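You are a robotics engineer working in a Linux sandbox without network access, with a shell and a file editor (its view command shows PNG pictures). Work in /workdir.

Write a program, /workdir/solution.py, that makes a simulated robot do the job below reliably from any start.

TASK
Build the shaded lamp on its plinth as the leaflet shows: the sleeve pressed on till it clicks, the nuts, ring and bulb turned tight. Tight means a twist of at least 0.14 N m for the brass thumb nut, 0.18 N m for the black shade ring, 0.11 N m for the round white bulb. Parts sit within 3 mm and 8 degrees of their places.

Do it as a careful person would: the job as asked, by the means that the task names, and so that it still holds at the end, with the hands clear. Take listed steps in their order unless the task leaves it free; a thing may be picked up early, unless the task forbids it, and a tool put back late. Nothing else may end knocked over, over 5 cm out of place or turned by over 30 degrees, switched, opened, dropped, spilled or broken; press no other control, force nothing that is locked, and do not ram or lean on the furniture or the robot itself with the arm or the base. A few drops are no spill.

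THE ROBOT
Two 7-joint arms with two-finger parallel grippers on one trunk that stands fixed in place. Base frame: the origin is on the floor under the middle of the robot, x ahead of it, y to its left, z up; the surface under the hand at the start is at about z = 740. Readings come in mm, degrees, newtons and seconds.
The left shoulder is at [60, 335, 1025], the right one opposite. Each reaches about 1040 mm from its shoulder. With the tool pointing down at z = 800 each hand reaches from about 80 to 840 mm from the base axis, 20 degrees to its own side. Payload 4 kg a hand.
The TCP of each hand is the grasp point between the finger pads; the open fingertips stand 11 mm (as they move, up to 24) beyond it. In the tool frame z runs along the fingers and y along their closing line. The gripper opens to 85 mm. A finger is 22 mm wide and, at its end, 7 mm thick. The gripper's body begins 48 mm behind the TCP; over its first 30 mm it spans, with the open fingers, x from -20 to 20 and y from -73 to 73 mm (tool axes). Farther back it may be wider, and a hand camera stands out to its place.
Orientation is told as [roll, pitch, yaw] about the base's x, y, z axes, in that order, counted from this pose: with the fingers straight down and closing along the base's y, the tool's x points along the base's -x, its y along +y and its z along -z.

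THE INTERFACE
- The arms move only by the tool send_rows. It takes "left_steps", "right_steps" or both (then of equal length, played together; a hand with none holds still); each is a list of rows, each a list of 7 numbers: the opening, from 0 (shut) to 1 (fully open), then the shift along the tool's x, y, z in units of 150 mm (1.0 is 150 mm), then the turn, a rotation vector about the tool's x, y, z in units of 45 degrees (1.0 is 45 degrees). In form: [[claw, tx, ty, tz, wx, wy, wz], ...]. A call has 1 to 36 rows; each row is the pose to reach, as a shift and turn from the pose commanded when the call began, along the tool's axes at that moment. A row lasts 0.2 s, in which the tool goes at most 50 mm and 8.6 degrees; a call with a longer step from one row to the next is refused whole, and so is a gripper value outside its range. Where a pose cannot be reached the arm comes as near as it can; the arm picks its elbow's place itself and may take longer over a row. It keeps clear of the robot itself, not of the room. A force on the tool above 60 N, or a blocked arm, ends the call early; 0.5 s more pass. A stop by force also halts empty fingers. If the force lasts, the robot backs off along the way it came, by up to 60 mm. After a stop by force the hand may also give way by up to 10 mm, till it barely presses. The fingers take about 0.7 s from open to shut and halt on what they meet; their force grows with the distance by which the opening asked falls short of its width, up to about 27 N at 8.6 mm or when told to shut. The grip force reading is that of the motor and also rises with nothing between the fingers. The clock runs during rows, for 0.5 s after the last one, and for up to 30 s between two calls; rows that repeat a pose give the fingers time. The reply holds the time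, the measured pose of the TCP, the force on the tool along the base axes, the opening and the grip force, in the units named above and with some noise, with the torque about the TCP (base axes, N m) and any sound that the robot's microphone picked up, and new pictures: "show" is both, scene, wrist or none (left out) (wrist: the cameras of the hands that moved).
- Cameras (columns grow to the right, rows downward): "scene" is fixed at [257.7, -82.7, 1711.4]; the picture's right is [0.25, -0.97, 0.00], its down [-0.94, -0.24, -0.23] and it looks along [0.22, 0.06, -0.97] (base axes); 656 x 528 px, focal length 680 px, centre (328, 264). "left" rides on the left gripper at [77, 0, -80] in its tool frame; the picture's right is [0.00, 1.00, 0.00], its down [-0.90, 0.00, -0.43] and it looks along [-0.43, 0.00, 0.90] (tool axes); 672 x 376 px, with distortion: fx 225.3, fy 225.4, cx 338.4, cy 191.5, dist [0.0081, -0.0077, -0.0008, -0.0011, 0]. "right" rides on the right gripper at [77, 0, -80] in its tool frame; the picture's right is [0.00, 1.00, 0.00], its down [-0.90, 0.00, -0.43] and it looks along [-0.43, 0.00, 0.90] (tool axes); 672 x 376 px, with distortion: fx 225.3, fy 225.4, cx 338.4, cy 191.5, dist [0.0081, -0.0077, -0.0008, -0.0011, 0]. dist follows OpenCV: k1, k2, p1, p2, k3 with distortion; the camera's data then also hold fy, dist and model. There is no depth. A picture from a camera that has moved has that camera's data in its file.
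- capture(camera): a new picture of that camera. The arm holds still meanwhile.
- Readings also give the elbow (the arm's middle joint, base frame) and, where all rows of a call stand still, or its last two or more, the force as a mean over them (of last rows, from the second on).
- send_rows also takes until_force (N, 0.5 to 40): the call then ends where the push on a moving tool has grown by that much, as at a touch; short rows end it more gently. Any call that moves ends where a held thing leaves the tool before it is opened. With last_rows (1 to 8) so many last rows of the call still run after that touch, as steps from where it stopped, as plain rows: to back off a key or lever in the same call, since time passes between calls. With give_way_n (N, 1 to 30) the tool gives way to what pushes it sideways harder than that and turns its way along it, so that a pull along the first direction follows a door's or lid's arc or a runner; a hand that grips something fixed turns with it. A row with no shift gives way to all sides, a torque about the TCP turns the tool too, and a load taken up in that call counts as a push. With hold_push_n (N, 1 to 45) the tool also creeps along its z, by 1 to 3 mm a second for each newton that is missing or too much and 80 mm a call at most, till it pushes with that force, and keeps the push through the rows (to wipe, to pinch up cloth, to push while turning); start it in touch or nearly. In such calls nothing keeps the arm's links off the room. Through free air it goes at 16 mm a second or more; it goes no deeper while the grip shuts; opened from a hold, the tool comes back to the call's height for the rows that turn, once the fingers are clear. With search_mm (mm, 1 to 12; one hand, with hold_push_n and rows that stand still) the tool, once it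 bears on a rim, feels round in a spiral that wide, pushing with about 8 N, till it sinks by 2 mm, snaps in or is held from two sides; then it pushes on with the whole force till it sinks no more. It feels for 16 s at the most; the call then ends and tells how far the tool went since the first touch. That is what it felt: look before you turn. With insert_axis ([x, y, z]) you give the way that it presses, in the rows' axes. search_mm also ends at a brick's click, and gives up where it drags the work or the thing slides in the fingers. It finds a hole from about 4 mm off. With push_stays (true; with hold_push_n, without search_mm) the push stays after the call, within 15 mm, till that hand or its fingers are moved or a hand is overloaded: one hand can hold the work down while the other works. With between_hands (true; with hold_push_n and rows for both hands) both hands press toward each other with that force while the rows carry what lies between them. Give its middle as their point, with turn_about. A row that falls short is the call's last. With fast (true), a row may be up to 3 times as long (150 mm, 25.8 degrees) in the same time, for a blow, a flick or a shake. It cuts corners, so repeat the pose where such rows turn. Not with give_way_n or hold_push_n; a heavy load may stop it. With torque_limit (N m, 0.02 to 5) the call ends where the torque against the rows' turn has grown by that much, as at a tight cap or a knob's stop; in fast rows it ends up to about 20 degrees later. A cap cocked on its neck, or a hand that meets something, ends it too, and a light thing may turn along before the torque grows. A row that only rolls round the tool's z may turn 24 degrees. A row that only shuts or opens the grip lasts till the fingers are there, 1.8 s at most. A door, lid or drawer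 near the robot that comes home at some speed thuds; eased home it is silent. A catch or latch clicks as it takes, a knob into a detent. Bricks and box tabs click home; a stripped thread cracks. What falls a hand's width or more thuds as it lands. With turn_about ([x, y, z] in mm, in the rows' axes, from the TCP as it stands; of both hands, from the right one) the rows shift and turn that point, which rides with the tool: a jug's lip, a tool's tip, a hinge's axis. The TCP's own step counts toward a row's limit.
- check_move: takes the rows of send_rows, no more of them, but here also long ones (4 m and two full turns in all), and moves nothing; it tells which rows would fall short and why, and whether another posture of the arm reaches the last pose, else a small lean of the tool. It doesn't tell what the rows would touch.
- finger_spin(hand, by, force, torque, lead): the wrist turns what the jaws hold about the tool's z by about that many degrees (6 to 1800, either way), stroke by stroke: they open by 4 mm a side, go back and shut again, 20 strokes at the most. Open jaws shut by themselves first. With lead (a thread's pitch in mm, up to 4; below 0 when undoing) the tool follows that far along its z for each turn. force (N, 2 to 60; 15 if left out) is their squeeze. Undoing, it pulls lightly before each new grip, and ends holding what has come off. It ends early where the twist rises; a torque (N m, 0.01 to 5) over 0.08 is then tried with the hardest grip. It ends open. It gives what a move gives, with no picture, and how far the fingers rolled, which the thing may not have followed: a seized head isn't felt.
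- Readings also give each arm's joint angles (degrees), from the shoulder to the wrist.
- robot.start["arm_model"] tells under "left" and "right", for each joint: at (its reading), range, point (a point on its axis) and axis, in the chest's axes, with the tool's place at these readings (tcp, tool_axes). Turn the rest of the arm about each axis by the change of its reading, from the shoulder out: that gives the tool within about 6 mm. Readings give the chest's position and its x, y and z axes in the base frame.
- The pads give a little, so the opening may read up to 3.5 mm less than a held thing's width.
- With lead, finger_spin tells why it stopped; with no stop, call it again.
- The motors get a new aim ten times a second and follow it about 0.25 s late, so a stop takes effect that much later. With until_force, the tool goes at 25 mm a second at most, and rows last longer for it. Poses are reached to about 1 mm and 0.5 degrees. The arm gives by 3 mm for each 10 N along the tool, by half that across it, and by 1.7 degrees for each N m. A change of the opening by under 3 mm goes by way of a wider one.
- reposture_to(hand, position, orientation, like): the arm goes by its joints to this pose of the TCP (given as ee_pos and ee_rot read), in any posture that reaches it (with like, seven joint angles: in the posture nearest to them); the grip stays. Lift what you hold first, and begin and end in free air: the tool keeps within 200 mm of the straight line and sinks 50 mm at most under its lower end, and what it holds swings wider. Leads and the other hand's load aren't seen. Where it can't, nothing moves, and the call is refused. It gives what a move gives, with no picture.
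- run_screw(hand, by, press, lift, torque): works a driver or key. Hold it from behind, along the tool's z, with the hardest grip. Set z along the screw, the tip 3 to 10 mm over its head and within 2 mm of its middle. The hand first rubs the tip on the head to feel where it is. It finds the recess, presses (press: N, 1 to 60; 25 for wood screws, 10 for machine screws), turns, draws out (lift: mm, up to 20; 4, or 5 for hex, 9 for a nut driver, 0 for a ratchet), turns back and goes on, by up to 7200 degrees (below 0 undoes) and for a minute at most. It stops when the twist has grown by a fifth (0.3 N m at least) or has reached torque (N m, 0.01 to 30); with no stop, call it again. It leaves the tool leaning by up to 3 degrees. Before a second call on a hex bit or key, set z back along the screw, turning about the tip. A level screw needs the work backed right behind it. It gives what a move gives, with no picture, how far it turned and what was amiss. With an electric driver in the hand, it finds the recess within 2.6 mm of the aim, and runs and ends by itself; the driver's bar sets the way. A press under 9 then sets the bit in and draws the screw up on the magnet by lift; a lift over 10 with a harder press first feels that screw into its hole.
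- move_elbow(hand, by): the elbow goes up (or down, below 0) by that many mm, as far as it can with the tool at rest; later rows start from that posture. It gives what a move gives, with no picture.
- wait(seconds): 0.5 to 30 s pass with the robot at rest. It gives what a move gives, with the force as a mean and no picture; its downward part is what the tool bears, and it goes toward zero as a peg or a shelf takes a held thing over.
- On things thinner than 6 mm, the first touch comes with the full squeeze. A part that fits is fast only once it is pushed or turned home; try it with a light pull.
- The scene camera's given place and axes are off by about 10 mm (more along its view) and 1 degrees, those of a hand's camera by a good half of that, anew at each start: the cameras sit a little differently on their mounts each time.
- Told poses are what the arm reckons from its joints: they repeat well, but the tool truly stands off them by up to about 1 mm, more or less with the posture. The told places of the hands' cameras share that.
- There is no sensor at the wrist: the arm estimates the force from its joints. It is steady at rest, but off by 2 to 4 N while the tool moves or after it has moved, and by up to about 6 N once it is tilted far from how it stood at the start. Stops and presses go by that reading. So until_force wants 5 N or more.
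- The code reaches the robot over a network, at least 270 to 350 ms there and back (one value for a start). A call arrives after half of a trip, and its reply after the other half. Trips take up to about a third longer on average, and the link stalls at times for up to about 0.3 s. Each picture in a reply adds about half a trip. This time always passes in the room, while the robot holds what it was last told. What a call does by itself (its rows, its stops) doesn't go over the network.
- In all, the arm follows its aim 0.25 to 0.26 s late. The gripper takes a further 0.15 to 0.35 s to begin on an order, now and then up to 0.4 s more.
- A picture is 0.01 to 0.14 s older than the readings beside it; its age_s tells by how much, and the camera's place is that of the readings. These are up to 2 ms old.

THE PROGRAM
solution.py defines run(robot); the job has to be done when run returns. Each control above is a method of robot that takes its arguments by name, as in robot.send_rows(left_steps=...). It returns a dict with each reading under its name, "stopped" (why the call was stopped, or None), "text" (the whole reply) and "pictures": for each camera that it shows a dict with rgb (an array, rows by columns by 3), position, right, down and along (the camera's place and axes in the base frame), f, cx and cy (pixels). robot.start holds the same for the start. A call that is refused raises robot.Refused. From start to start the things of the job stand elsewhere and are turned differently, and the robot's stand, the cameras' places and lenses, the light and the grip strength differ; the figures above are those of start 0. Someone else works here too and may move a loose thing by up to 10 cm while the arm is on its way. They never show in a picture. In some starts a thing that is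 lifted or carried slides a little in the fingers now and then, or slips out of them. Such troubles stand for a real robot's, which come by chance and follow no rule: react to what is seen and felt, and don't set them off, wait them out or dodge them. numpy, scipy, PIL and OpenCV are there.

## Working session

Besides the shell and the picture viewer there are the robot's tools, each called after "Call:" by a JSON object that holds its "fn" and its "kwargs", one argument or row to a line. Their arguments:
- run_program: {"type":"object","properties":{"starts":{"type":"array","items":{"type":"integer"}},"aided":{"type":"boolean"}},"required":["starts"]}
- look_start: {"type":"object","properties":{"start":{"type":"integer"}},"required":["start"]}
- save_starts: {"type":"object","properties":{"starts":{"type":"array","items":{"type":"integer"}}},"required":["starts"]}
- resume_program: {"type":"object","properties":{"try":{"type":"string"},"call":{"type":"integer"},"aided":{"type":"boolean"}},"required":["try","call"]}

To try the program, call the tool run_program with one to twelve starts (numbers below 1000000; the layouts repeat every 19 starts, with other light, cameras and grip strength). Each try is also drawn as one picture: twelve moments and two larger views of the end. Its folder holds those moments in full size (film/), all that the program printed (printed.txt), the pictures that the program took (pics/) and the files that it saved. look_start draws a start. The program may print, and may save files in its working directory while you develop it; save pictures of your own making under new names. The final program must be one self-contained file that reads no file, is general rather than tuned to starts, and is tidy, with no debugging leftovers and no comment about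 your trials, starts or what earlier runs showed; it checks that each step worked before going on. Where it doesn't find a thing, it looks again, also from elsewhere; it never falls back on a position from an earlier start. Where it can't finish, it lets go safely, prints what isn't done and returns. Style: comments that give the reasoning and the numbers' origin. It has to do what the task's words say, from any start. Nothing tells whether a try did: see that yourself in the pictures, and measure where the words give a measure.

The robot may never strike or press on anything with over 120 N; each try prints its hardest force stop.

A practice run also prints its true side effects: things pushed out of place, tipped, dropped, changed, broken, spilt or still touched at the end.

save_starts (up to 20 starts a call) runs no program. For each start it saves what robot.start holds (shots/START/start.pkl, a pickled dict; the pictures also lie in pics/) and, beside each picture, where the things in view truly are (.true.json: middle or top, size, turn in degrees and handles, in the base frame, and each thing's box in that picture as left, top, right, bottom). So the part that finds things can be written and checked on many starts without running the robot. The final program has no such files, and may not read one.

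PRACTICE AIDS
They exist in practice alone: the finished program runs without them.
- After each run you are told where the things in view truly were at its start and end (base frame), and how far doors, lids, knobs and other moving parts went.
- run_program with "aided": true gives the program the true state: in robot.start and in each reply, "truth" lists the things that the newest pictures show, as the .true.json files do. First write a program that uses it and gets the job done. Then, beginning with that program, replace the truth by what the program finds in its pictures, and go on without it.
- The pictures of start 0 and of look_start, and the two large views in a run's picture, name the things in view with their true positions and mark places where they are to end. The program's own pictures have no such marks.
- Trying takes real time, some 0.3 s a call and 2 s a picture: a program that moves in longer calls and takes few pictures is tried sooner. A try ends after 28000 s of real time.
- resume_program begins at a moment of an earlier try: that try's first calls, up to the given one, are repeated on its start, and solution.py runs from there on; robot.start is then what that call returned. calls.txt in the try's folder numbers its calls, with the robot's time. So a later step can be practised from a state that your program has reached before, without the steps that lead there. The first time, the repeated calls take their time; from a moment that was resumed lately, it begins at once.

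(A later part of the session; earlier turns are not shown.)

```bash
cd /workdir && cut -c1-230 runs/015_start114/log.txt | head -120
```

```text
   0/   0  > survey
   2/   2    1 L reposture_to  [399.9, 260.3, 1060.4] [-0.1, 8.0, 25.1] F [1.5, 0.7, -0.7] Tz 0.01 w 85.3 0.0 j7 139.6  
   2/   4    pic left
   5/   6    3 R reposture_to  [399.9, -259.6, 1060.1] [-0.1, 7.9, -25.2] F [2.0, 0.6, 0.2] Tz -0.27 w 85.3 0.1 j7 139.2  
   5/   8    pic right
   5/   9  > look_round
   9/  12    5 R 6  [381.5, -439.9, 1059.4] [-0.2, 0.1, -69.9] F [-0.2, -0.9, 0.8] Tz -0.14 w 85.3 0.0 j7 126.8  
  12/  14    6 L 8  [535.4, 24.3, 988.7] [0.1, 5.2, 19.9] F [-0.3, 0.3, -0.9] Tz 0.03 w 85.3 0.1 j7 116.3  
  12/  16    pic left
  14/  17    8 L 5  [556.8, -82.1, 894.9] [18.3, -12.2, -4.8] F [0.9, 1.3, 0.3] Tz 0.11 w 85.3 0.1 j7 121.5  
  14/  18    pic left
  17/  20    10 L 6  [586.4, 137.8, 910.3] [-0.2, -8.1, 19.8] F [0.1, 0.8, -1.3] Tz 0.09 w 85.3 0.0 j7 117.9  
  17/  22    pic left
  19/  24    12 L 4  [464.6, 174.2, 889.8] [-0.1, 8.3, 40.1] F [0.3, 0.9, -0.6] Tz 0.07 w 85.3 0.1 j7 109.8  
  19/  25    pic left
  22/  27    14 L 7  [527.0, 190.4, 912.2] [0.0, -0.1, 94.8] F [0.2, -0.1, -0.6] Tz 0.01 w 85.3 0.0 j7 60.8  
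  22/  28    pic left
  25/  30    16 L 9  [445.9, 129.0, 921.0] [-0.2, -5.2, 160.3] F [0.3, 1.0, -0.9] Tz 0.02 w 85.3 0.0 j7 -7.0  
  25/  32    pic left
  27/  34    18 L 5  [450.5, 12.4, 919.5] [10.2, -5.0, -170.2] F [0.1, 0.7, -0.9] Tz 0.13 w 85.3 0.0 j7 -34.5  
  27/  35    pic left
  27/  35  > look_round
  32/  39    20 L 16  [379.7, 440.5, 1059.3] [-0.1, 0.0, 69.9] F [0.3, -0.1, -1.2] Tz 0.1 w 85.3 0.0 j7 129.6  
  36/  42    21 R 10  [534.7, -102.3, 989.9] [-0.2, 4.8, -20.0] F [-0.3, 0.9, 1.8] Tz -0.12 w 85.3 0.1 j7 121.4  
  36/  44    pic right
  39/  46    23 R 4  [578.0, 12.9, 895.2] [-17.7, -11.7, -20.0] F [-0.9, 2.1, 1.7] Tz -0.24 w 85.3 0.1 j7 107.1  
  39/  48    pic right
  42/  50    25 R 6  [585.7, -212.7, 913.1] [0.4, -8.4, -20.1] F [0.1, 1.0, 1.6] Tz -0.09 w 85.3 0.1 j7 123.7  
  42/  51    pic right
  44/  53    27 R 4  [464.4, -251.4, 889.4] [-0.4, 7.7, -40.0] F [1.0, 0.9, 0.1] Tz -0.16 w 85.3 0.0 j7 117.5  
  44/  54    pic right
  46/  56    29 R 7  [527.4, -267.5, 911.4] [-0.3, 0.0, -95.3] F [0.0, 0.7, -0.4] Tz -0.12 w 85.3 0.0 j7 68.5  
  46/  58    pic right
  50/  60    31 R 9  [445.4, -205.7, 921.4] [-0.1, -4.7, -159.9] F [0.3, -0.6, 1.8] Tz -0.14 w 85.3 0.0 j7 1.3  
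  50/  62    pic right
  52/  64    33 R 5  [449.4, -88.4, 919.4] [-9.9, -5.2, 170.2] F [0.4, -1.2, 1.6] Tz -0.13 w 85.3 0.0 j7 -27.1  
  52/  66    pic right
  52/  71   locate shade (127, 214) [580.8, -222.6, 763.4] tilt 0 | err [-0.2, -0.6, 0.4] true tilt 0 share 0.79 1.4s
  52/  72   locate holder (127, 214) [599.8, 183.2, 759.1] tilt 0 | err [-0.2, 0.2, 0.1] true tilt 0 share 0.52 1.6s
  52/  73   locate bulb (127, 214) [461.6, -290.5, 792.5] tilt 0 | err [-0.4, -0.5, 1.5] true tilt 0 share 0.56 0.9s
  52/  74   locate shade ring (127, 214) [439.7, -29.2, 759.1] tilt 0 | err [-0.3, -0.2, 1.1] true tilt 0 share 0.66 1.1s
  52/  76   locate sleeve (127, 214) [430.7, 95.0, 773.0] tilt 0 | err [-0.3, 0.0, 1.0] true tilt 0 share 0.58 1.2s
  52/  76   locate insert (127, 214) [499.6, 200.1, 762.5] tilt 0 | err [-0.4, 0.1, 1.5] true tilt 0 share 0.66 0.8s
  52/  77   locate thumb nut (127, 214) [476.9, -153.7, 758.6] tilt 6 | err [-0.1, -0.7, 0.6] true tilt 0 share 0.47 0.7s
  52/  78   locate thumb nut (127, 214) [373.8, 176.5, 747.2] tilt 6 | err [-0.2, -0.5, 1.2] true tilt 0 share 0.70 0.6s
  52/  78  < survey board [528.3, -40.2, 740.0] foot [ 1.3886e+02 -2.0000e-02] mounts [[-0.8, -0.7, -3.5, -0.2, -0.5, 0.1], [1.9, -1.5, -3.5, -0.5, -0.2, 0.1]] plinth [579.1, -40.2, 752.8] rss 216MB cpus 2 host vm
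  52/  78  > pick_up holder
  52/  78  > plan holder
  70/  90    35 R 16  [380.0, -439.3, 1058.6] [-0.1, 0.0, -70.0] F [0.7, 0.7, 2.1] Tz 0.0 w 85.3 0.1 j7 128.7  
  70/  91  < plan left final True lean 0 grasp [0.0, 0.0, 23.8] open 62 picktilt 0 posture [-35.8, 53.6, 564.0] -> [579.1, -40.2, 774.8] tilt 0 posture [-39.6, 67.1, 646.0]
  72/  92    37 L 1  [379.7, 440.7, 1059.6] [-0.1, 0.0, 70.0] F [0.0, 0.5, -1.5] Tz 0.12 w 62.4 0.0 j7 129.5  
  74/  95    38 L 10  [536.5, 163.9, 830.6] [-0.1, -0.1, 105.9] F [-1.3, -0.1, -1.0] Tz 0.06 w 62.4 0.1 j7 55.5  
  74/  96    pic left
  76/  98    40 L 4  [663.5, 202.8, 848.8] [0.2, 0.1, 105.9] F [-0.9, 0.9, -0.1] Tz 0.14 w 62.4 0.1 j7 63.4  
  76/  99    pic left
  78/ 100    42 L 2  [599.2, 182.6, 831.9] [-0.1, 0.1, 105.9] F [-0.5, 1.0, 0.3] Tz 0.04 w 62.4 0.0 j7 59.7  
  78/ 101    pic left
  78/ 102   locate holder (10, 10) [599.8, 182.8, 760.3] tilt 0 | err [-0.2, -0.2, 1.3] true tilt 0 share 0.58 0.9s
  78/ 102  > plan holder
  78/ 103  < plan left final True lean 0 grasp [0.0, 0.0, 23.8] open 62 picktilt 0 posture [-35.9, 53.8, 564.3] -> [579.1, -40.2, 774.8] tilt 0 posture [-39.6, 67.1, 646.0]
  81/ 105    45 L 1  [599.3, 182.6, 831.0] [0.0, 0.1, 105.9] F [0.4, 0.9, -0.4] Tz 0.07 w 62.4 0.1 j7 59.8  
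  84/ 107    46 L 10 f9 [600.0, 183.2, 793.3] [0.1, 0.1, 105.9] F [-0.8, 1.1, -0.6] Tz 0.25 w 62.4 0.0 j7 59.8  
  85/ 108    47 L 1  [600.2, 182.8, 794.1] [-0.1, -0.4, 106.0] F [-0.5, 1.2, -0.3] Tz 0.06 w 62.4 0.0 j7 59.3  
  86/ 108    48 L 1  [599.1, 182.6, 794.0] [0.1, 0.1, 105.4] F [-1.1, 1.3, -0.4] Tz 0.06 w 62.4 0.1 j7 60.2  
  87/ 110    49 L 1  [600.1, 182.7, 792.9] [0.1, 0.1, 106.0] F [-0.6, 0.5, -1.2] Tz 0.15 w 62.4 0.1 j7 59.8  
  88/ 111    50 L 1  [600.2, 182.8, 794.0] [0.0, 0.1, 105.9] F [-0.1, 0.5, -1.1] Tz 0.21 w 62.4 0.1 j7 59.8  
  90/ 112    51 L 6 f9 [599.7, 183.3, 776.4] [-0.1, -0.4, 106.0] F [0.6, 0.9, 0.1] Tz 0.21 w 62.4 0.1 j7 59.3  
  91/ 113    52 L 1  [599.8, 182.4, 777.9] [0.0, 0.1, 105.4] F [0.6, 0.4, 0.1] Tz 0.16 w 62.4 0.1 j7 60.1  
  92/ 114    53 L 1  [599.6, 183.5, 776.5] [0.1, 0.1, 106.0] F [0.4, -0.1, -0.5] Tz 0.07 w 62.4 0.1 j7 59.7  
  93/ 115    54 L 1  [599.5, 182.3, 777.7] [0.0, 0.1, 105.9] F [0.4, 0.7, -0.7] Tz 0.05 w 62.4 0.0 j7 59.6  
  94/ 116    55 L 1  [600.5, 182.6, 776.3] [0.1, 0.1, 105.9] F [-0.1, 0.4, -0.8] Tz 0.06 w 62.4 0.1 j7 59.7  
  96/ 118    56 L 1  [600.2, 182.8, 776.8] [-0.1, -0.3, 105.7] F [0.4, 0.9, -1.6] Tz 0.3 w 44.0 26.3 j7 59.5  
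  96/ 118  > put_on holder
 100/ 124    57 L 13  [643.5, -40.2, 829.2] [-0.2, -0.1, 90.0] F [1.4, 1.2, -1.0] Tz 0.12 w 44.0 26.5 j7 57.2  
 100/ 125    pic left
 102/ 128    59 L 6  [514.5, -40.2, 830.0] [0.1, 0.4, 90.0] F [1.2, 0.8, -1.0] Tz 0.04 w 44.0 26.7 j7 50.7  
 102/ 130    pic left
 104/ 132    61 L 3  [579.8, -41.3, 828.2] [0.0, -0.2, 90.0] F [0.0, 0.4, -1.3] Tz -0.07 w 44.0 26.9 j7 54.0  
 104/ 133    pic left
 104/ 133  > see_held
 104/ 133  < see_held moved [0.1, 0.7, 1.1] 0.0deg shares [np.float64(0.47), np.float64(0.45), np.float64(0.29), np.float64(0.48)] [579.1, -41.0, 811.1] tilt 0 | err [0.1, 0.0, 1.1] true tilt 0
 104/ 133  > find_lamp holder
 104/ 133  < find_lamp plinth moved [0.6, 0.1, 0.7] 0.05deg share 0.31 n 588 [579.8, -40.1, 771.0] tilt 0 | err [4.8, -0.1, 2.0] true tilt 0
 106/ 135    63 L 1  [579.8, -40.6, 817.4] [-0.1, 0.3, 90.0] F [0.3, 1.1, -0.6] Tz -0.02 w 44.0 26.5 j7 54.3  
 107/ 136    64 L 1  [580.5, -39.8, 816.4] [0.3, 0.0, 90.4] F [0.4, 0.6, -1.1] Tz 0.05 w 44.0 26.6 j7 53.9  
 108/ 138    65 L 1  [580.5, -40.8, 817.4] [-0.3, 0.0, 89.8] F [0.7, 0.9, -0.8] Tz 0.14 w 44.0 26.3 j7 54.1  
 109/ 140    66 L 1  [581.1, -40.9, 815.8] [0.3, 0.0, 90.4] F [0.3, 0.4, -1.2] Tz 0.26 w 44.0 27.1 j7 53.9  
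 110/ 141    67 L 1  [581.0, -39.8, 817.2] [0.2, 0.0, 89.8] F [0.7, 0.7, -0.7] Tz 0.05 w 44.0 26.6 j7 54.4  
 112/ 145    68 L 11 f6 [580.4, -40.2, 811.8] [0.2, -0.1, 89.8] F [-0.2, 0.5, 0.1] Tz 0.08 w 44.0 26.8 j7 54.3 hand): the force on the tool changed by as much as was asked 
 113/ 146    69 L 1  [580.2, -39.7, 818.3] [0.2, 0.0, 89.8] F [0.6, 0.6, -2.4] Tz 0.07 w 44.0 26.4 j7 54.3  
 115/ 149    70 L 5  [515.8, -41.0, 830.6] [-0.4, 0.0, 90.0] F [0.4, 1.6, -0.4] Tz 0.05 w 44.0 26.6 j7 49.8  
 115/ 150    pic left
 118/ 153    72 L 6  [645.9, -39.4, 830.1] [0.0, 0.1, 90.4] F [0.3, 0.7, -1.5] Tz 0.13 w 44.0 26.8 j7 56.9  
 118/ 154    pic left
 120/ 157    74 L 3  [579.3, -39.9, 831.3] [0.0, 0.1, 90.0] F [0.3, 2.0, -1.9] Tz 0.12 w 44.0 26.5 j7 53.5  
 120/ 158    pic left
 120/ 158  > see_held
 120/ 158  < see_held moved [0.1, -0.6, -0.0] 0.0deg shares [np.float64(0.46), np.float64(0.24), np.float64(0.2), np.float64(0.47)] [579.2, -39.8, 814.3] tilt 0 | err [-0.8, 0.2, 1.3] true tilt 0
 120/ 158  > find_lamp holder
 120/ 158  < find_lamp plinth moved [0.1, 0.2, 0.3] 0.01deg share 0.31 n 594 [579.9, -40.0, 771.3] tilt 0 | err [4.9, 0.0, 2.3] true tilt 0
 121/ 160    76 L 1  [582.1, -40.4, 817.9] [0.0, 0.1, 89.9] F [-0.2, 0.6, -1.3] Tz 0.16 w 44.0 26.7 j7 53.6  
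 122/ 161    77 L 1  [580.7, -40.8, 816.8] [0.0, 0.1, 89.9] F [0.0, 1.6, -0.9] Tz 0.15 w 44.0 27.0 j7 53.5  
 123/ 163    78 L 1  [580.8, -40.4, 815.7] [0.5, 0.1, 90.5] F [0.2, 1.8, -0.9] Tz 0.14 w 44.0 26.4 j7 53.3  
 124/ 164    79 L 1  [581.2, -39.1, 817.7] [0.0, 0.1, 89.9] F [0.1, 1.8, -2.0] Tz 0.01 w 44.0 27.2 j7 53.6  
 125/ 165    80 L 1  [581.2, -40.2, 816.1] [0.0, 0.1, 89.9] F [0.4, 1.7, -2.2] Tz 0.19 w 44.0 26.8 j7 53.5  
 128/ 169    81 L 10 f6 [581.3, -40.3, 811.9] [-0.3, -0.3, 90.1] F [-1.0, 1.1, -0.6] Tz 0.18 w 44.0 26.8 j7 53.1 hand): the force on the tool changed by as much as was asked 
 129/ 171    82 L 1  [580.6, -40.5, 818.9] [-0.3, -0.2, 90.1] F [-0.5, 0.2, -2.0] Tz 0.06 w 44.0 26.6 j7 53.0  
 131/ 174    83 L 5  [644.9, -39.1, 829.9] [0.3, -0.2, 90.1] F [0.7, 0.2, -2.5] Tz 0.02 w 44.0 27.1 j7 56.9  
 131/ 175    pic left
 133/ 178    85 L 6  [515.3, -40.7, 831.9] [-0.1, 0.3, 90.0] F [0.6, -0.6, -2.5] Tz 0.0 w 44.0 26.4 j7 48.9  
 133/ 179    pic left
 135/ 181    87 L 3  [579.9, -40.2, 829.3] [0.1, 0.3, 90.0] F [0.1, 1.0, -1.9] Tz 0.24 w 44.0 26.7 j7 53.0  
 135/ 182    pic left
 135/ 182  > see_held
 135/ 182  < see_held moved [-0.0, 0.1, -0.7] 0.0deg shares [np.float64(0.48), np.float64(0.22), np.float64(0.2), np.float64(0.48)] [579.7, -40.1, 812.9] tilt 0 | err [-0.3, -0.1, 0.9] true tilt 1
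 135/ 182  > find_lamp holder
 135/ 183  < find_lamp plinth moved [-0.2, -0.1, 0.2] 0.03deg share 0.30 n 592 [579.7, -40.1, 771.4] tilt 0 | err [4.7, -0.1, 2.4] true tilt 0
 137/ 184    89 L 1  [579.8, -39.0, 818.6] [-0.1, -0.2, 90.0] F [-0.2, 1.3, -1.3] Tz 0.1 w 44.0 26.7 j7 52.7  
 138/ 186    90 L 1  [579.7, -39.1, 815.7] [0.0, -0.2, 90.0] F [0.5, 0.7, -1.8] Tz 0.14 w 44.0 27.2 j7 52.7  
 139/ 187    91 L 1  [580.3, -39.4, 816.2] [-0.1, 0.4, 90.0] F [0.2, 0.5, -1.3] Tz 0.07 w 44.0 26.3 j7 52.9  
```

```bash
cd /workdir && for s in 116 125; do echo == $s; grep -v -E '^ *[0-9]+/ *[0-9]+ +([0-9]+ [LR]|pic)' runs/015_start$s/log.txt | cut -c1-230; done
```

```text
== 116
   0/   0  > survey
  18/  19  > look_round
  41/  45  > look_round
  68/  82   locate shade (127, 214) [425.0, -286.0, 762.9] tilt 0 | err [0.0, -1.0, -0.1] true tilt 0 share 0.86 1.6s
  68/  83   locate holder (127, 214) [253.0, -93.4, 766.2] tilt 7 | err [3.0, -0.4, 8.2] true tilt 14 share 0.15 1.4s
  68/  84   locate bulb (127, 214) [306.9, -305.7, 792.0] tilt 0 | err [-0.1, -0.7, 1.0] true tilt 0 share 0.68 1.0s
  68/  85   locate shade ring (127, 214) [284.9, -208.6, 758.6] tilt 0 | err [-0.1, -0.6, 0.6] true tilt 0 share 0.70 1.1s
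  68/  86   locate sleeve (127, 214) [299.6, 54.4, 772.4] tilt 0 | err [-0.4, -0.6, 0.4] true tilt 0 share 0.63 1.1s
  68/  87   locate insert (127, 214) [333.6, 137.8, 761.0] tilt 0 | err [-0.4, -0.2, 0.0] true tilt 0 share 0.74 0.8s
  68/  88   locate thumb nut (127, 214) [331.7, -43.6, 757.8] tilt 0 | err [-0.3, -0.6, -0.2] true tilt 0 share 0.64 0.8s
  68/  89   locate thumb nut (127, 214) [439.1, 86.7, 757.4] tilt 0 | err [0.1, -0.3, -0.6] true tilt 0 share 0.66 0.8s
  68/  89  < survey board [374.8, -90.9, 740.0] foot [169.48   0.  ] mounts [[1.6, 1.9, 1.0, -0.4, -0.1, -0.4], [2.1, 5.4, -4.1, 0.4, 0.2, 0.1]] plinth [424.8, -90.6, 752.3] rss 216MB cpus 2 host vm
  68/  89  > pick_up holder
  68/  89  > plan holder
  68/  97  < plan right final True lean 0 grasp [0.0, 0.0, 23.8] open 62 picktilt 7 posture [-35.1, 39.2, 337.2] -> [424.8, -90.6, 774.3] tilt 0 posture [22.8, 43.5, 446.9]
  90/ 109   locate holder (10, 10) [250.2, -92.6, 758.9] tilt 14 | err [0.2, 0.4, 0.9] true tilt 14 share 0.18 0.7s
  90/ 109  > plan holder
  96/ 113  < plan left final True lean 0 grasp [0.0, 0.0, 23.8] open 62 picktilt 14 posture [14.9, 46.1, 440.9] -> [424.8, -90.6, 774.3] tilt 0 posture [-18.9, 56.1, 566.6]
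 108/ 126   locate holder (10, 10) [249.6, -93.4, 758.6] tilt 15 | err [-0.4, -0.4, 0.6] true tilt 14 share 0.19 0.5s
 108/ 126  > plan holder
 108/ 127  < plan left final True lean 0 grasp [0.0, 0.0, 23.8] open 62 picktilt 15 posture [14.5, 47.5, 446.5] -> [424.8, -90.6, 774.3] tilt 0 posture [-18.9, 56.1, 566.6]
 124/ 142  > put_on holder
 131/ 154  > see_held
 131/ 154  < see_held moved [0.1, 0.6, 1.1] 0.0deg shares [np.float64(0.49), np.float64(0.44), np.float64(0.3), np.float64(0.48)] [423.5, -90.6, 811.8] tilt 0 | err [-0.5, -0.6, -0.2] true tilt 1
 131/ 154  > find_lamp holder
 131/ 154  < find_lamp plinth moved [-0.4, -0.2, 0.0] 0.06deg share 0.57 n 590 [424.4, -90.8, 769.8] tilt 0 | err [-0.6, -0.8, 0.8] true tilt 0
 144/ 169  > inspect holder
 150/ 178  > find_lamp holder
 150/ 178  < find_lamp plinth moved [0.2, 0.0, -0.0] 0.06deg share 0.62 n 914 [424.5, -90.8, 769.8] tilt 0 | err [-0.5, -0.8, 0.8] true tilt 0
 150/ 179  < inspect left -0.4451559105980323 shares [np.float64(0.6), np.float64(0.6), np.float64(0.6)] [424.4, -90.3, 780.9] tilt 1 | err [-0.6, -1.3, -0.1] true tilt 0
 150/ 179 ## The lamp is built.
== 125
   0/   0  > survey
  19/  20  > look_round
  42/  47  > look_round
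  68/  82   locate shade (127, 214) [425.4, -85.2, 763.4] tilt 0 | err [0.4, -0.2, 0.4] true tilt 0 share 0.76 1.5s
  68/  84   locate holder (127, 214) [458.8, 358.8, 760.0] tilt 0 | err [-0.2, -1.2, 1.0] true tilt 0 share 0.57 1.6s
  68/  85   locate bulb (127, 214) [294.4, -62.9, 791.6] tilt 0 | err [0.4, 0.1, 0.6] true tilt 0 share 0.66 0.9s
  68/  86   locate shade ring (127, 214) [249.9, 45.9, 758.5] tilt 25 | err [0.9, -0.1, 0.5] true tilt 25 share 0.23 1.0s
  68/  87   locate sleeve (127, 214) [296.3, 167.6, 772.6] tilt 0 | err [0.3, -0.4, 0.6] true tilt 0 share 0.54 1.2s
  68/  88   locate insert (127, 214) [482.0, 283.3, 762.3] tilt 0 | err [-0.0, -0.7, 1.3] true tilt 0 share 0.55 0.8s
  68/  88   locate thumb nut (127, 214) [299.5, 254.4, 758.4] tilt 0 | err [0.5, -0.6, 0.4] true tilt 0 share 0.62 0.8s
  68/  89   locate thumb nut (127, 214) [300.8, 254.5, 769.9] tilt 165 | err [1.8, -0.5, 11.9] true tilt 0 share 0.15 0.6s
  68/  89  < survey board [375.3, 109.7, 740.0] foot [1.3928e+02 7.0000e-02] mounts [[-1.3, 5.6, 0.4, 0.0, 0.0, 0.2], [3.3, 4.1, 11.4, 1.0, -0.4, 0.1]] plinth [425.2, 109.7, 752.5] rss 217MB cpus 2 host vm
  68/  89  > pick_up holder
  68/  89  > plan holder
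  86/ 102  < plan left final True lean 0 grasp [0.0, 0.0, 23.8] open 62 picktilt 0 posture [43.7, 37.3, 404.3] -> [425.2, 109.7, 774.5] tilt 0 posture [-24.0, 42.7, 437.1]
  96/ 113   locate holder (10, 10) [459.0, 359.3, 758.9] tilt 0 | err [-0.0, -0.7, -0.1] true tilt 0 share 0.53 0.9s
  96/ 113  > plan holder
  96/ 114  < plan left final True lean 0 grasp [0.0, 0.0, 23.8] open 62 picktilt 0 posture [43.7, 37.2, 404.3] -> [425.2, 109.7, 774.5] tilt 0 posture [-24.0, 42.7, 437.1]
 105/ 122  > put_on holder
 114/ 137  > see_held
 114/ 137  < see_held moved [0.0, 0.4, 3.4] 0.0deg shares [np.float64(0.45), np.float64(0.44), np.float64(0.24), np.float64(0.43)] [425.0, 110.1, 808.5] tilt 0 | err [1.0, 0.1, 0.5] true tilt 3
 114/ 137  > find_lamp holder
 114/ 137  < find_lamp plinth moved [0.2, -0.1, -0.1] 0.03deg share 0.47 n 576 [425.3, 109.6, 769.9] tilt 0 | err [0.3, -0.4, 0.9] true tilt 0
 126/ 152  > inspect holder
 133/ 160  > find_lamp holder
 133/ 161  < find_lamp plinth moved [0.1, -0.2, 0.1] 0.11deg share 0.51 n 898 [425.5, 109.4, 770.0] tilt 0 | err [0.5, -0.6, 1.0] true tilt 0
 133/ 161  < inspect left -0.32758482787164667 shares [np.float64(0.56), np.float64(0.57), np.float64(0.56)] [425.5, 109.2, 781.2] tilt 0 | err [0.5, -0.8, 0.2] true tilt 0
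 133/ 161 ## The lamp is built.
```

Call:
{"fn": "run_program", "kwargs": {
  "starts": [117,118,119,120,121,122,123,124],
  "aided": true
}}

```text
start 117: the program ran to its end; ended at 51 s after 34 calls; force stops 0; side effects: none; picture: runs/016_start117/film.png
truly, at the start (base frame, mm): porcelain lamp holder middle [581.0, 285.0, 759.0], turned 101.0 degrees; contact insert middle [401.0, 164.0, 761.0], turned 92.0 degrees; enamel lamp shade middle [525.0, -135.0, 763.0], turned -90.0 degrees; brass thumb nut middle [527.0, 159.0, 758.0], turned 38.0 degrees; brass thumb nut middle [410.0, 283.0, 758.0], turned -142.0 degrees; black holder sleeve middle [332.0, 197.0, 766.0], turned 155.0 degrees; black shade ring middle [378.0, 19.0, 758.0], turned -21.0 degrees; round white bulb middle [382.0, 103.0, 791.0], turned -1.0 degrees; orange pin keeper middle [485.0, -263.0, 758.0], turned -90.0 degrees; lamp plinth middle [525.0, 60.0, 769.0], turned -90.0 degrees; flat mains blade middle [495.0, -321.0, 766.0], turned -90.0 degrees; shaded lamp work board middle [475.0, 60.0, 757.0], turned -90.0 degrees; green circuit board middle [415.0, -325.0, 766.0], turned -90.0 degrees; flat mains blade middle [495.0, -359.0, 766.0], turned -90.0 degrees; shaded lamp leaflet middle [748.0, 29.0, 873.0], turned -91.0 degrees
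truly, at the end (base frame, mm): porcelain lamp holder middle [581.0, 285.0, 759.0], turned 101.0 degrees; contact insert middle [401.0, 164.0, 761.0], turned 92.0 degrees; enamel lamp shade middle [525.0, -135.0, 763.0], turned -90.0 degrees; brass thumb nut middle [527.0, 159.0, 758.0], turned 38.0 degrees; brass thumb nut middle [410.0, 283.0, 758.0], turned -142.0 degrees; black holder sleeve middle [332.0, 197.0, 766.0], turned 155.0 degrees; black shade ring middle [378.0, 19.0, 758.0], turned -21.0 degrees; round white bulb middle [382.0, 103.0, 791.0], turned -1.0 degrees; shaded lamp work board middle [475.0, 60.0, 757.0], turned -90.0 degrees; lamp plinth middle [525.0, 60.0, 769.0], turned -90.0 degrees; orange pin keeper middle [485.0, -263.0, 758.0], turned -90.0 degrees; shaded lamp leaflet middle [748.0, 29.0, 873.0], turned -91.0 degrees; green circuit board middle [415.0, -325.0, 766.0], turned -90.0 degrees; flat mains blade middle [495.0, -321.0, 766.0], turned -90.0 degrees; flat mains blade middle [495.0, -359.0, 766.0], turned -90.0 degrees
The lamp is built.

start 118: the program ran to its end; ended at 56 s after 34 calls; force stops 0; side effects: none; picture: runs/016_start118/film.png
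truly, at the start (base frame, mm): porcelain lamp holder middle [438.0, 322.0, 759.0], turned -180.0 degrees; contact insert middle [329.0, 37.0, 761.0], turned -88.0 degrees; enamel lamp shade middle [411.0, -116.0, 763.0], turned -170.0 degrees; brass thumb nut middle [297.0, 231.0, 758.0], turned -101.0 degrees; brass thumb nut middle [216.0, 197.0, 750.0], turned 140.0 degrees; black holder sleeve middle [310.0, 299.0, 772.0], turned 20.0 degrees; black shade ring middle [263.0, 46.0, 758.0], turned -84.0 degrees; round white bulb middle [237.0, -47.0, 779.0], turned -15.0 degrees; lamp plinth middle [425.0, 60.0, 769.0], turned -90.0 degrees; shaded lamp leaflet middle [641.0, 59.0, 873.0], turned -85.0 degrees; shaded lamp work board middle [375.0, 60.0, 757.0], turned -90.0 degrees; orange pin keeper middle [385.0, -263.0, 758.0], turned -90.0 degrees; flat mains blade middle [395.0, -321.0, 766.0], turned -90.0 degrees; flat mains blade middle [395.0, -359.0, 766.0], turned -90.0 degrees; green circuit board middle [315.0, -325.0, 766.0], turned -90.0 degrees
truly, at the end (base frame, mm): porcelain lamp holder middle [438.0, 322.0, 759.0], turned -180.0 degrees; contact insert middle [329.0, 37.0, 761.0], turned -88.0 degrees; enamel lamp shade middle [411.0, -116.0, 763.0], turned -170.0 degrees; brass thumb nut middle [297.0, 231.0, 758.0], turned -101.0 degrees; brass thumb nut middle [216.0, 197.0, 750.0], turned 140.0 degrees; black holder sleeve middle [310.0, 299.0, 772.0], turned 20.0 degrees; black shade ring middle [263.0, 46.0, 758.0], turned -84.0 degrees; round white bulb middle [237.0, -47.0, 779.0], turned -15.0 degrees; shaded lamp work board middle [375.0, 60.0, 757.0], turned -90.0 degrees; lamp plinth middle [425.0, 60.0, 769.0], turned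 -90.0 degrees; orange pin keeper middle [385.0, -263.0, 758.0], turned -90.0 degrees; shaded lamp leaflet middle [641.0, 59.0, 873.0], turned -85.0 degrees; green circuit board middle [315.0, -325.0, 766.0], turned -90.0 degrees; flat mains blade middle [395.0, -321.0, 766.0], turned -90.0 degrees; flat mains blade middle [395.0, -359.0, 766.0], turned -90.0 degrees
The lamp is built.

start 119: the program ran to its end; ended at 55 s after 34 calls; force stops 0; side effects: none; picture: runs/016_start119/film.png
truly, at the start (base frame, mm): porcelain lamp holder middle [550.0, 145.0, 759.0], turned -90.0 degrees; contact insert middle [331.0, -11.0, 749.0], turned -27.0 degrees; enamel lamp shade middle [525.0, -235.0, 763.0], turned -90.0 degrees; brass thumb nut middle [610.0, 71.0, 750.0], turned 85.0 degrees; brass thumb nut middle [437.0, -48.0, 758.0], turned 51.0 degrees; black holder sleeve middle [404.0, 210.0, 772.0], turned -166.0 degrees; black shade ring middle [480.0, 73.0, 758.0], turned 95.0 degrees; round white bulb middle [334.0, -152.0, 779.0], turned -42.0 degrees; lamp plinth middle [525.0, -40.0, 769.0], turned -90.0 degrees; shaded lamp work board middle [475.0, -40.0, 757.0], turned -90.0 degrees; orange pin keeper middle [485.0, -363.0, 758.0], turned -90.0 degrees; shaded lamp leaflet middle [753.0, -65.0, 873.0], turned -92.0 degrees; flat mains blade middle [495.0, -421.0, 766.0], turned -90.0 degrees; green circuit board middle [415.0, -425.0, 766.0], turned -90.0 degrees; flat mains blade middle [495.0, -459.0, 766.0], turned -90.0 degrees
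truly, at the end (base frame, mm): porcelain lamp holder middle [550.0, 145.0, 759.0], turned -90.0 degrees; contact insert middle [331.0, -11.0, 749.0], turned -27.0 degrees; enamel lamp shade middle [525.0, -235.0, 763.0], turned -90.0 degrees; brass thumb nut middle [610.0, 71.0, 750.0], turned 85.0 degrees; brass thumb nut middle [437.0, -48.0, 758.0], turned 51.0 degrees; black holder sleeve middle [404.0, 210.0, 772.0], turned -166.0 degrees; black shade ring middle [480.0, 73.0, 758.0], turned 95.0 degrees; round white bulb middle [334.0, -152.0, 779.0], turned -42.0 degrees; shaded lamp work board middle [475.0, -40.0, 757.0], turned -90.0 degrees; lamp plinth middle [525.0, -40.0, 769.0], turned -90.0 degrees; orange pin keeper middle [485.0, -363.0, 758.0], turned -90.0 degrees; shaded lamp leaflet middle [753.0, -65.0, 873.0], turned -92.0 degrees; green circuit board middle [415.0, -425.0, 766.0], turned -90.0 degrees; flat mains blade middle [495.0, -421.0, 766.0], turned -90.0 degrees; flat mains blade middle [495.0, -459.0, 766.0], turned -90.0 degrees
The lamp is built.

start 120: the program ran to its end; ended at 68 s after 34 calls; force stops 0; side effects: none; picture: runs/016_start120/film.png
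truly, at the start (base frame, mm): porcelain lamp holder middle [470.0, 206.0, 759.0], turned -158.0 degrees; contact insert middle [277.0, 52.0, 749.0], turned -32.0 degrees; enamel lamp shade middle [475.0, -135.0, 763.0], turned -90.0 degrees; brass thumb nut middle [336.0, 30.0, 758.0], turned 130.0 degrees; brass thumb nut middle [380.0, 23.0, 758.0], turned 100.0 degrees; black holder sleeve middle [458.0, 288.0, 772.0], turned 87.0 degrees; black shade ring middle [355.0, 93.0, 758.0], turned 87.0 degrees; round white bulb middle [283.0, -142.0, 779.0], turned 165.0 degrees; shaded lamp leaflet middle [674.0, 26.0, 873.0], turned -93.0 degrees; orange pin keeper middle [435.0, -263.0, 758.0], turned -90.0 degrees; flat mains blade middle [445.0, -321.0, 766.0], turned -90.0 degrees; lamp plinth middle [475.0, 60.0, 769.0], turned -90.0 degrees; flat mains blade middle [445.0, -359.0, 766.0], turned -90.0 degrees; green circuit board middle [365.0, -325.0, 766.0], turned -90.0 degrees; shaded lamp work board middle [425.0, 60.0, 757.0], turned -90.0 degrees; night light leaflet middle [654.0, -455.0, 873.0], turned -90.0 degrees
truly, at the end (base frame, mm): porcelain lamp holder middle [470.0, 206.0, 759.0], turned -158.0 degrees; contact insert middle [277.0, 52.0, 749.0], turned -32.0 degrees; enamel lamp shade middle [475.0, -135.0, 763.0], turned -90.0 degrees; brass thumb nut middle [336.0, 30.0, 758.0], turned 130.0 degrees; brass thumb nut middle [380.0, 23.0, 758.0], turned 100.0 degrees; black holder sleeve middle [458.0, 288.0, 772.0], turned 87.0 degrees; black shade ring middle [355.0, 93.0, 758.0], turned 87.0 degrees; round white bulb middle [283.0, -142.0, 779.0], turned 165.0 degrees; shaded lamp work board middle [425.0, 60.0, 757.0], turned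 -90.0 degrees; lamp plinth middle [475.0, 60.0, 769.0], turned -90.0 degrees; shaded lamp leaflet middle [674.0, 26.0, 873.0], turned -93.0 degrees; orange pin keeper middle [435.0, -263.0, 758.0], turned -90.0 degrees; green circuit board middle [365.0, -325.0, 766.0], turned -90.0 degrees; flat mains blade middle [445.0, -321.0, 766.0], turned -90.0 degrees; flat mains blade middle [445.0, -359.0, 766.0], turned -90.0 degrees
The lamp is built.

start 121: the program ran to its end; ended at 50 s after 34 calls; force stops 0; side effects: none; picture: runs/016_start121/film.png
truly, at the start (base frame, mm): porcelain lamp holder middle [513.0, 171.0, 759.0], turned 0.0 degrees; contact insert middle [334.0, 148.0, 749.0], turned -77.0 degrees; enamel lamp shade middle [546.0, -156.0, 763.0], turned -176.0 degrees; brass thumb nut middle [366.0, 279.0, 758.0], turned 17.0 degrees; brass thumb nut middle [607.0, 117.0, 750.0], turned -135.0 degrees; black holder sleeve middle [386.0, 211.0, 772.0], turned -169.0 degrees; black shade ring middle [361.0, -120.0, 758.0], turned 176.0 degrees; round white bulb middle [403.0, 30.0, 791.0], turned -51.0 degrees; orange pin keeper middle [485.0, -263.0, 758.0], turned -90.0 degrees; flat mains blade middle [495.0, -321.0, 766.0], turned -90.0 degrees; flat mains blade middle [495.0, -359.0, 766.0], turned -90.0 degrees; green circuit board middle [415.0, -325.0, 766.0], turned -90.0 degrees; night light back shell middle [491.0, -455.0, 783.0], turned -90.0 degrees; lamp plinth middle [525.0, 60.0, 769.0], turned -90.0 degrees; night light leaflet middle [704.0, -455.0, 873.0], turned -90.0 degrees; shaded lamp work board middle [475.0, 60.0, 757.0], turned -90.0 degrees
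truly, at the end (base frame, mm): porcelain lamp holder middle [513.0, 171.0, 759.0], turned 0.0 degrees; contact insert middle [334.0, 148.0, 749.0], turned -77.0 degrees; enamel lamp shade middle [546.0, -156.0, 763.0], turned -176.0 degrees; brass thumb nut middle [366.0, 279.0, 758.0], turned 17.0 degrees; brass thumb nut middle [607.0, 117.0, 750.0], turned -135.0 degrees; black holder sleeve middle [386.0, 211.0, 772.0], turned -169.0 degrees; black shade ring middle [361.0, -120.0, 758.0], turned 176.0 degrees; round white bulb middle [403.0, 30.0, 791.0], turned -51.0 degrees; shaded lamp work board middle [475.0, 60.0, 757.0], turned -90.0 degrees; lamp plinth middle [525.0, 60.0, 769.0], turned -90.0 degrees; orange pin keeper middle [485.0, -263.0, 758.0], turned -90.0 degrees; shaded lamp leaflet middle [739.0, -4.0, 873.0], turned -93.0 degrees; green circuit board middle [415.0, -325.0, 766.0], turned -90.0 degrees; flat mains blade middle [495.0, -321.0, 766.0], turned -90.0 degrees; flat mains blade middle [495.0, -359.0, 766.0], turned -90.0 degrees
The lamp is built.

start 122: the program ran to its end; ended at 52 s after 34 calls; force stops 0; side effects: none; picture: runs/016_start122/film.png
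truly, at the start (base frame, mm): porcelain lamp holder middle [554.0, 115.0, 759.0], turned 72.0 degrees; contact insert middle [340.0, 229.0, 754.0], turned -95.0 degrees; enamel lamp shade middle [543.0, -196.0, 763.0], turned 92.0 degrees; brass thumb nut middle [333.0, 173.0, 746.0], turned 60.0 degrees; brass thumb nut middle [388.0, 116.0, 758.0], turned 32.0 degrees; black holder sleeve middle [378.0, 39.0, 772.0], turned -68.0 degrees; black shade ring middle [342.0, -288.0, 754.0], turned 178.0 degrees; round white bulb middle [418.0, -53.0, 791.0], turned 85.0 degrees; lamp plinth middle [525.0, -40.0, 769.0], turned -90.0 degrees; shaded lamp leaflet middle [728.0, -18.0, 873.0], turned -89.0 degrees; shaded lamp work board middle [475.0, -40.0, 757.0], turned -90.0 degrees; orange pin keeper middle [485.0, -363.0, 758.0], turned -90.0 degrees; flat mains blade middle [495.0, -421.0, 766.0], turned -90.0 degrees; green circuit board middle [415.0, -425.0, 766.0], turned -90.0 degrees; flat mains blade middle [495.0, -459.0, 766.0], turned -90.0 degrees; night light back shell middle [491.0, -555.0, 783.0], turned -90.0 degrees
truly, at the end (base frame, mm): porcelain lamp holder middle [554.0, 115.0, 759.0], turned 72.0 degrees; contact insert middle [340.0, 229.0, 754.0], turned -95.0 degrees; enamel lamp shade middle [543.0, -196.0, 763.0], turned 92.0 degrees; brass thumb nut middle [333.0, 173.0, 746.0], turned 60.0 degrees; brass thumb nut middle [388.0, 116.0, 758.0], turned 32.0 degrees; black holder sleeve middle [378.0, 39.0, 772.0], turned -68.0 degrees; black shade ring middle [342.0, -288.0, 754.0], turned 178.0 degrees; round white bulb middle [418.0, -53.0, 791.0], turned 85.0 degrees; shaded lamp work board middle [475.0, -40.0, 757.0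], turned -90.0 degrees; lamp plinth middle [525.0, -40.0, 769.0], turned -90.0 degrees; orange pin keeper middle [485.0, -363.0, 758.0], turned -90.0 degrees; shaded lamp leaflet middle [728.0, -18.0, 873.0], turned -89.0 degrees; green circuit board middle [415.0, -425.0, 766.0], turned -90.0 degrees; flat mains blade middle [495.0, -421.0, 766.0], turned -90.0 degrees; flat mains blade middle [495.0, -459.0, 766.0], turned -90.0 degrees
The lamp is built.

start 123: the program ran to its end; ended at 53 s after 34 calls; force stops 0; side effects: none; picture: runs/016_start123/film.png
truly, at the start (base frame, mm): porcelain lamp holder middle [616.0, 168.0, 759.0], turned -122.0 degrees; contact insert middle [407.0, 56.0, 761.0], turned 141.0 degrees; enamel lamp shade middle [575.0, -185.0, 763.0], turned -90.0 degrees; brass thumb nut middle [491.0, 275.0, 758.0], turned 146.0 degrees; brass thumb nut middle [477.0, 212.0, 758.0], turned -50.0 degrees; black holder sleeve middle [385.0, 268.0, 766.0], turned 151.0 degrees; black shade ring middle [459.0, -128.0, 758.0], turned -135.0 degrees; round white bulb middle [457.0, -205.0, 791.0], turned -90.0 degrees; lamp plinth middle [575.0, 10.0, 769.0], turned -90.0 degrees; shaded lamp work board middle [525.0, 10.0, 757.0], turned -90.0 degrees; orange pin keeper middle [535.0, -313.0, 758.0], turned -90.0 degrees; green circuit board middle [465.0, -375.0, 766.0], turned -90.0 degrees; flat mains blade middle [545.0, -371.0, 766.0], turned -90.0 degrees; shaded lamp leaflet middle [803.0, 45.0, 873.0], turned -89.0 degrees; flat mains blade middle [545.0, -409.0, 766.0], turned -90.0 degrees
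truly, at the end (base frame, mm): porcelain lamp holder middle [616.0, 168.0, 759.0], turned -122.0 degrees; contact insert middle [407.0, 56.0, 761.0], turned 141.0 degrees; enamel lamp shade middle [575.0, -185.0, 763.0], turned -90.0 degrees; brass thumb nut middle [491.0, 275.0, 758.0], turned 146.0 degrees; brass thumb nut middle [477.0, 212.0, 758.0], turned -50.0 degrees; black holder sleeve middle [385.0, 268.0, 766.0], turned 151.0 degrees; black shade ring middle [459.0, -128.0, 758.0], turned -135.0 degrees; round white bulb middle [457.0, -205.0, 791.0], turned -90.0 degrees; shaded lamp work board middle [525.0, 10.0, 757.0], turned -90.0 degrees; lamp plinth middle [575.0, 10.0, 769.0], turned -90.0 degrees; orange pin keeper middle [535.0, -313.0, 758.0], turned -90.0 degrees; green circuit board middle [465.0, -375.0, 766.0], turned -90.0 degrees; flat mains blade middle [545.0, -371.0, 766.0], turned -90.0 degrees; shaded lamp leaflet middle [803.0, 45.0, 873.0], turned -89.0 degrees; flat mains blade middle [545.0, -409.0, 766.0], turned -90.0 degrees
The lamp is built.

start 124: the program ran to its end; ended at 57 s after 35 calls; force stops 0; side effects: none; picture: runs/016_start124/film.png
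truly, at the start (base frame, mm): porcelain lamp holder middle [499.0, 209.0, 759.0], turned -45.0 degrees; contact insert middle [392.0, 89.0, 761.0], turned -118.0 degrees; enamel lamp shade middle [750.0, -78.0, 763.0], turned -45.0 degrees; brass thumb nut middle [489.0, 124.0, 758.0], turned 41.0 degrees; brass thumb nut middle [578.0, -164.0, 750.0], turned -92.0 degrees; black holder sleeve middle [488.0, 25.0, 772.0], turned -29.0 degrees; black shade ring middle [571.0, -67.0, 758.0], turned -66.0 degrees; round white bulb middle [619.0, -217.0, 779.0], turned 108.0 degrees; lamp plinth middle [612.0, 60.0, 769.0], turned -45.0 degrees; shaded lamp leaflet middle [769.0, 226.0, 873.0], turned -43.0 degrees; shaded lamp work board middle [576.0, 25.0, 757.0], turned -45.0 degrees
truly, at the end (base frame, mm): porcelain lamp holder middle [499.0, 209.0, 759.0], turned -45.0 degrees; contact insert middle [392.0, 89.0, 761.0], turned -118.0 degrees; enamel lamp shade middle [750.0, -78.0, 763.0], turned -45.0 degrees; brass thumb nut middle [489.0, 124.0, 758.0], turned 41.0 degrees; brass thumb nut middle [578.0, -164.0, 750.0], turned -92.0 degrees; black holder sleeve middle [488.0, 25.0, 772.0], turned -29.0 degrees; black shade ring middle [571.0, -67.0, 758.0], turned -66.0 degrees; round white bulb middle [619.0, -217.0, 779.0], turned 108.0 degrees; shaded lamp work board middle [576.0, 25.0, 757.0], turned -45.0 degrees; lamp plinth middle [612.0, 60.0, 769.0], turned -45.0 degrees; orange pin keeper middle [812.0, -197.0, 758.0], turned -45.0 degrees; shaded lamp leaflet middle [769.0, 226.0, 873.0], turned -43.0 degrees; green circuit board middle [806.0, -290.0, 766.0], turned -45.0 degrees; flat mains blade middle [860.0, -231.0, 766.0], turned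 -45.0 degrees; flat mains blade middle [887.0, -257.0, 766.0], turned -45.0 degrees; door middle [369.0, 864.0, 999.0], turned to 0.0 degrees (shut 0.0, open 100.0)
truly, parts that move: door turns from 0 (shut) to 100 (open) degrees: 0 at the start, 0 to 0 on the way, 0 at the end
The lamp is built.
```

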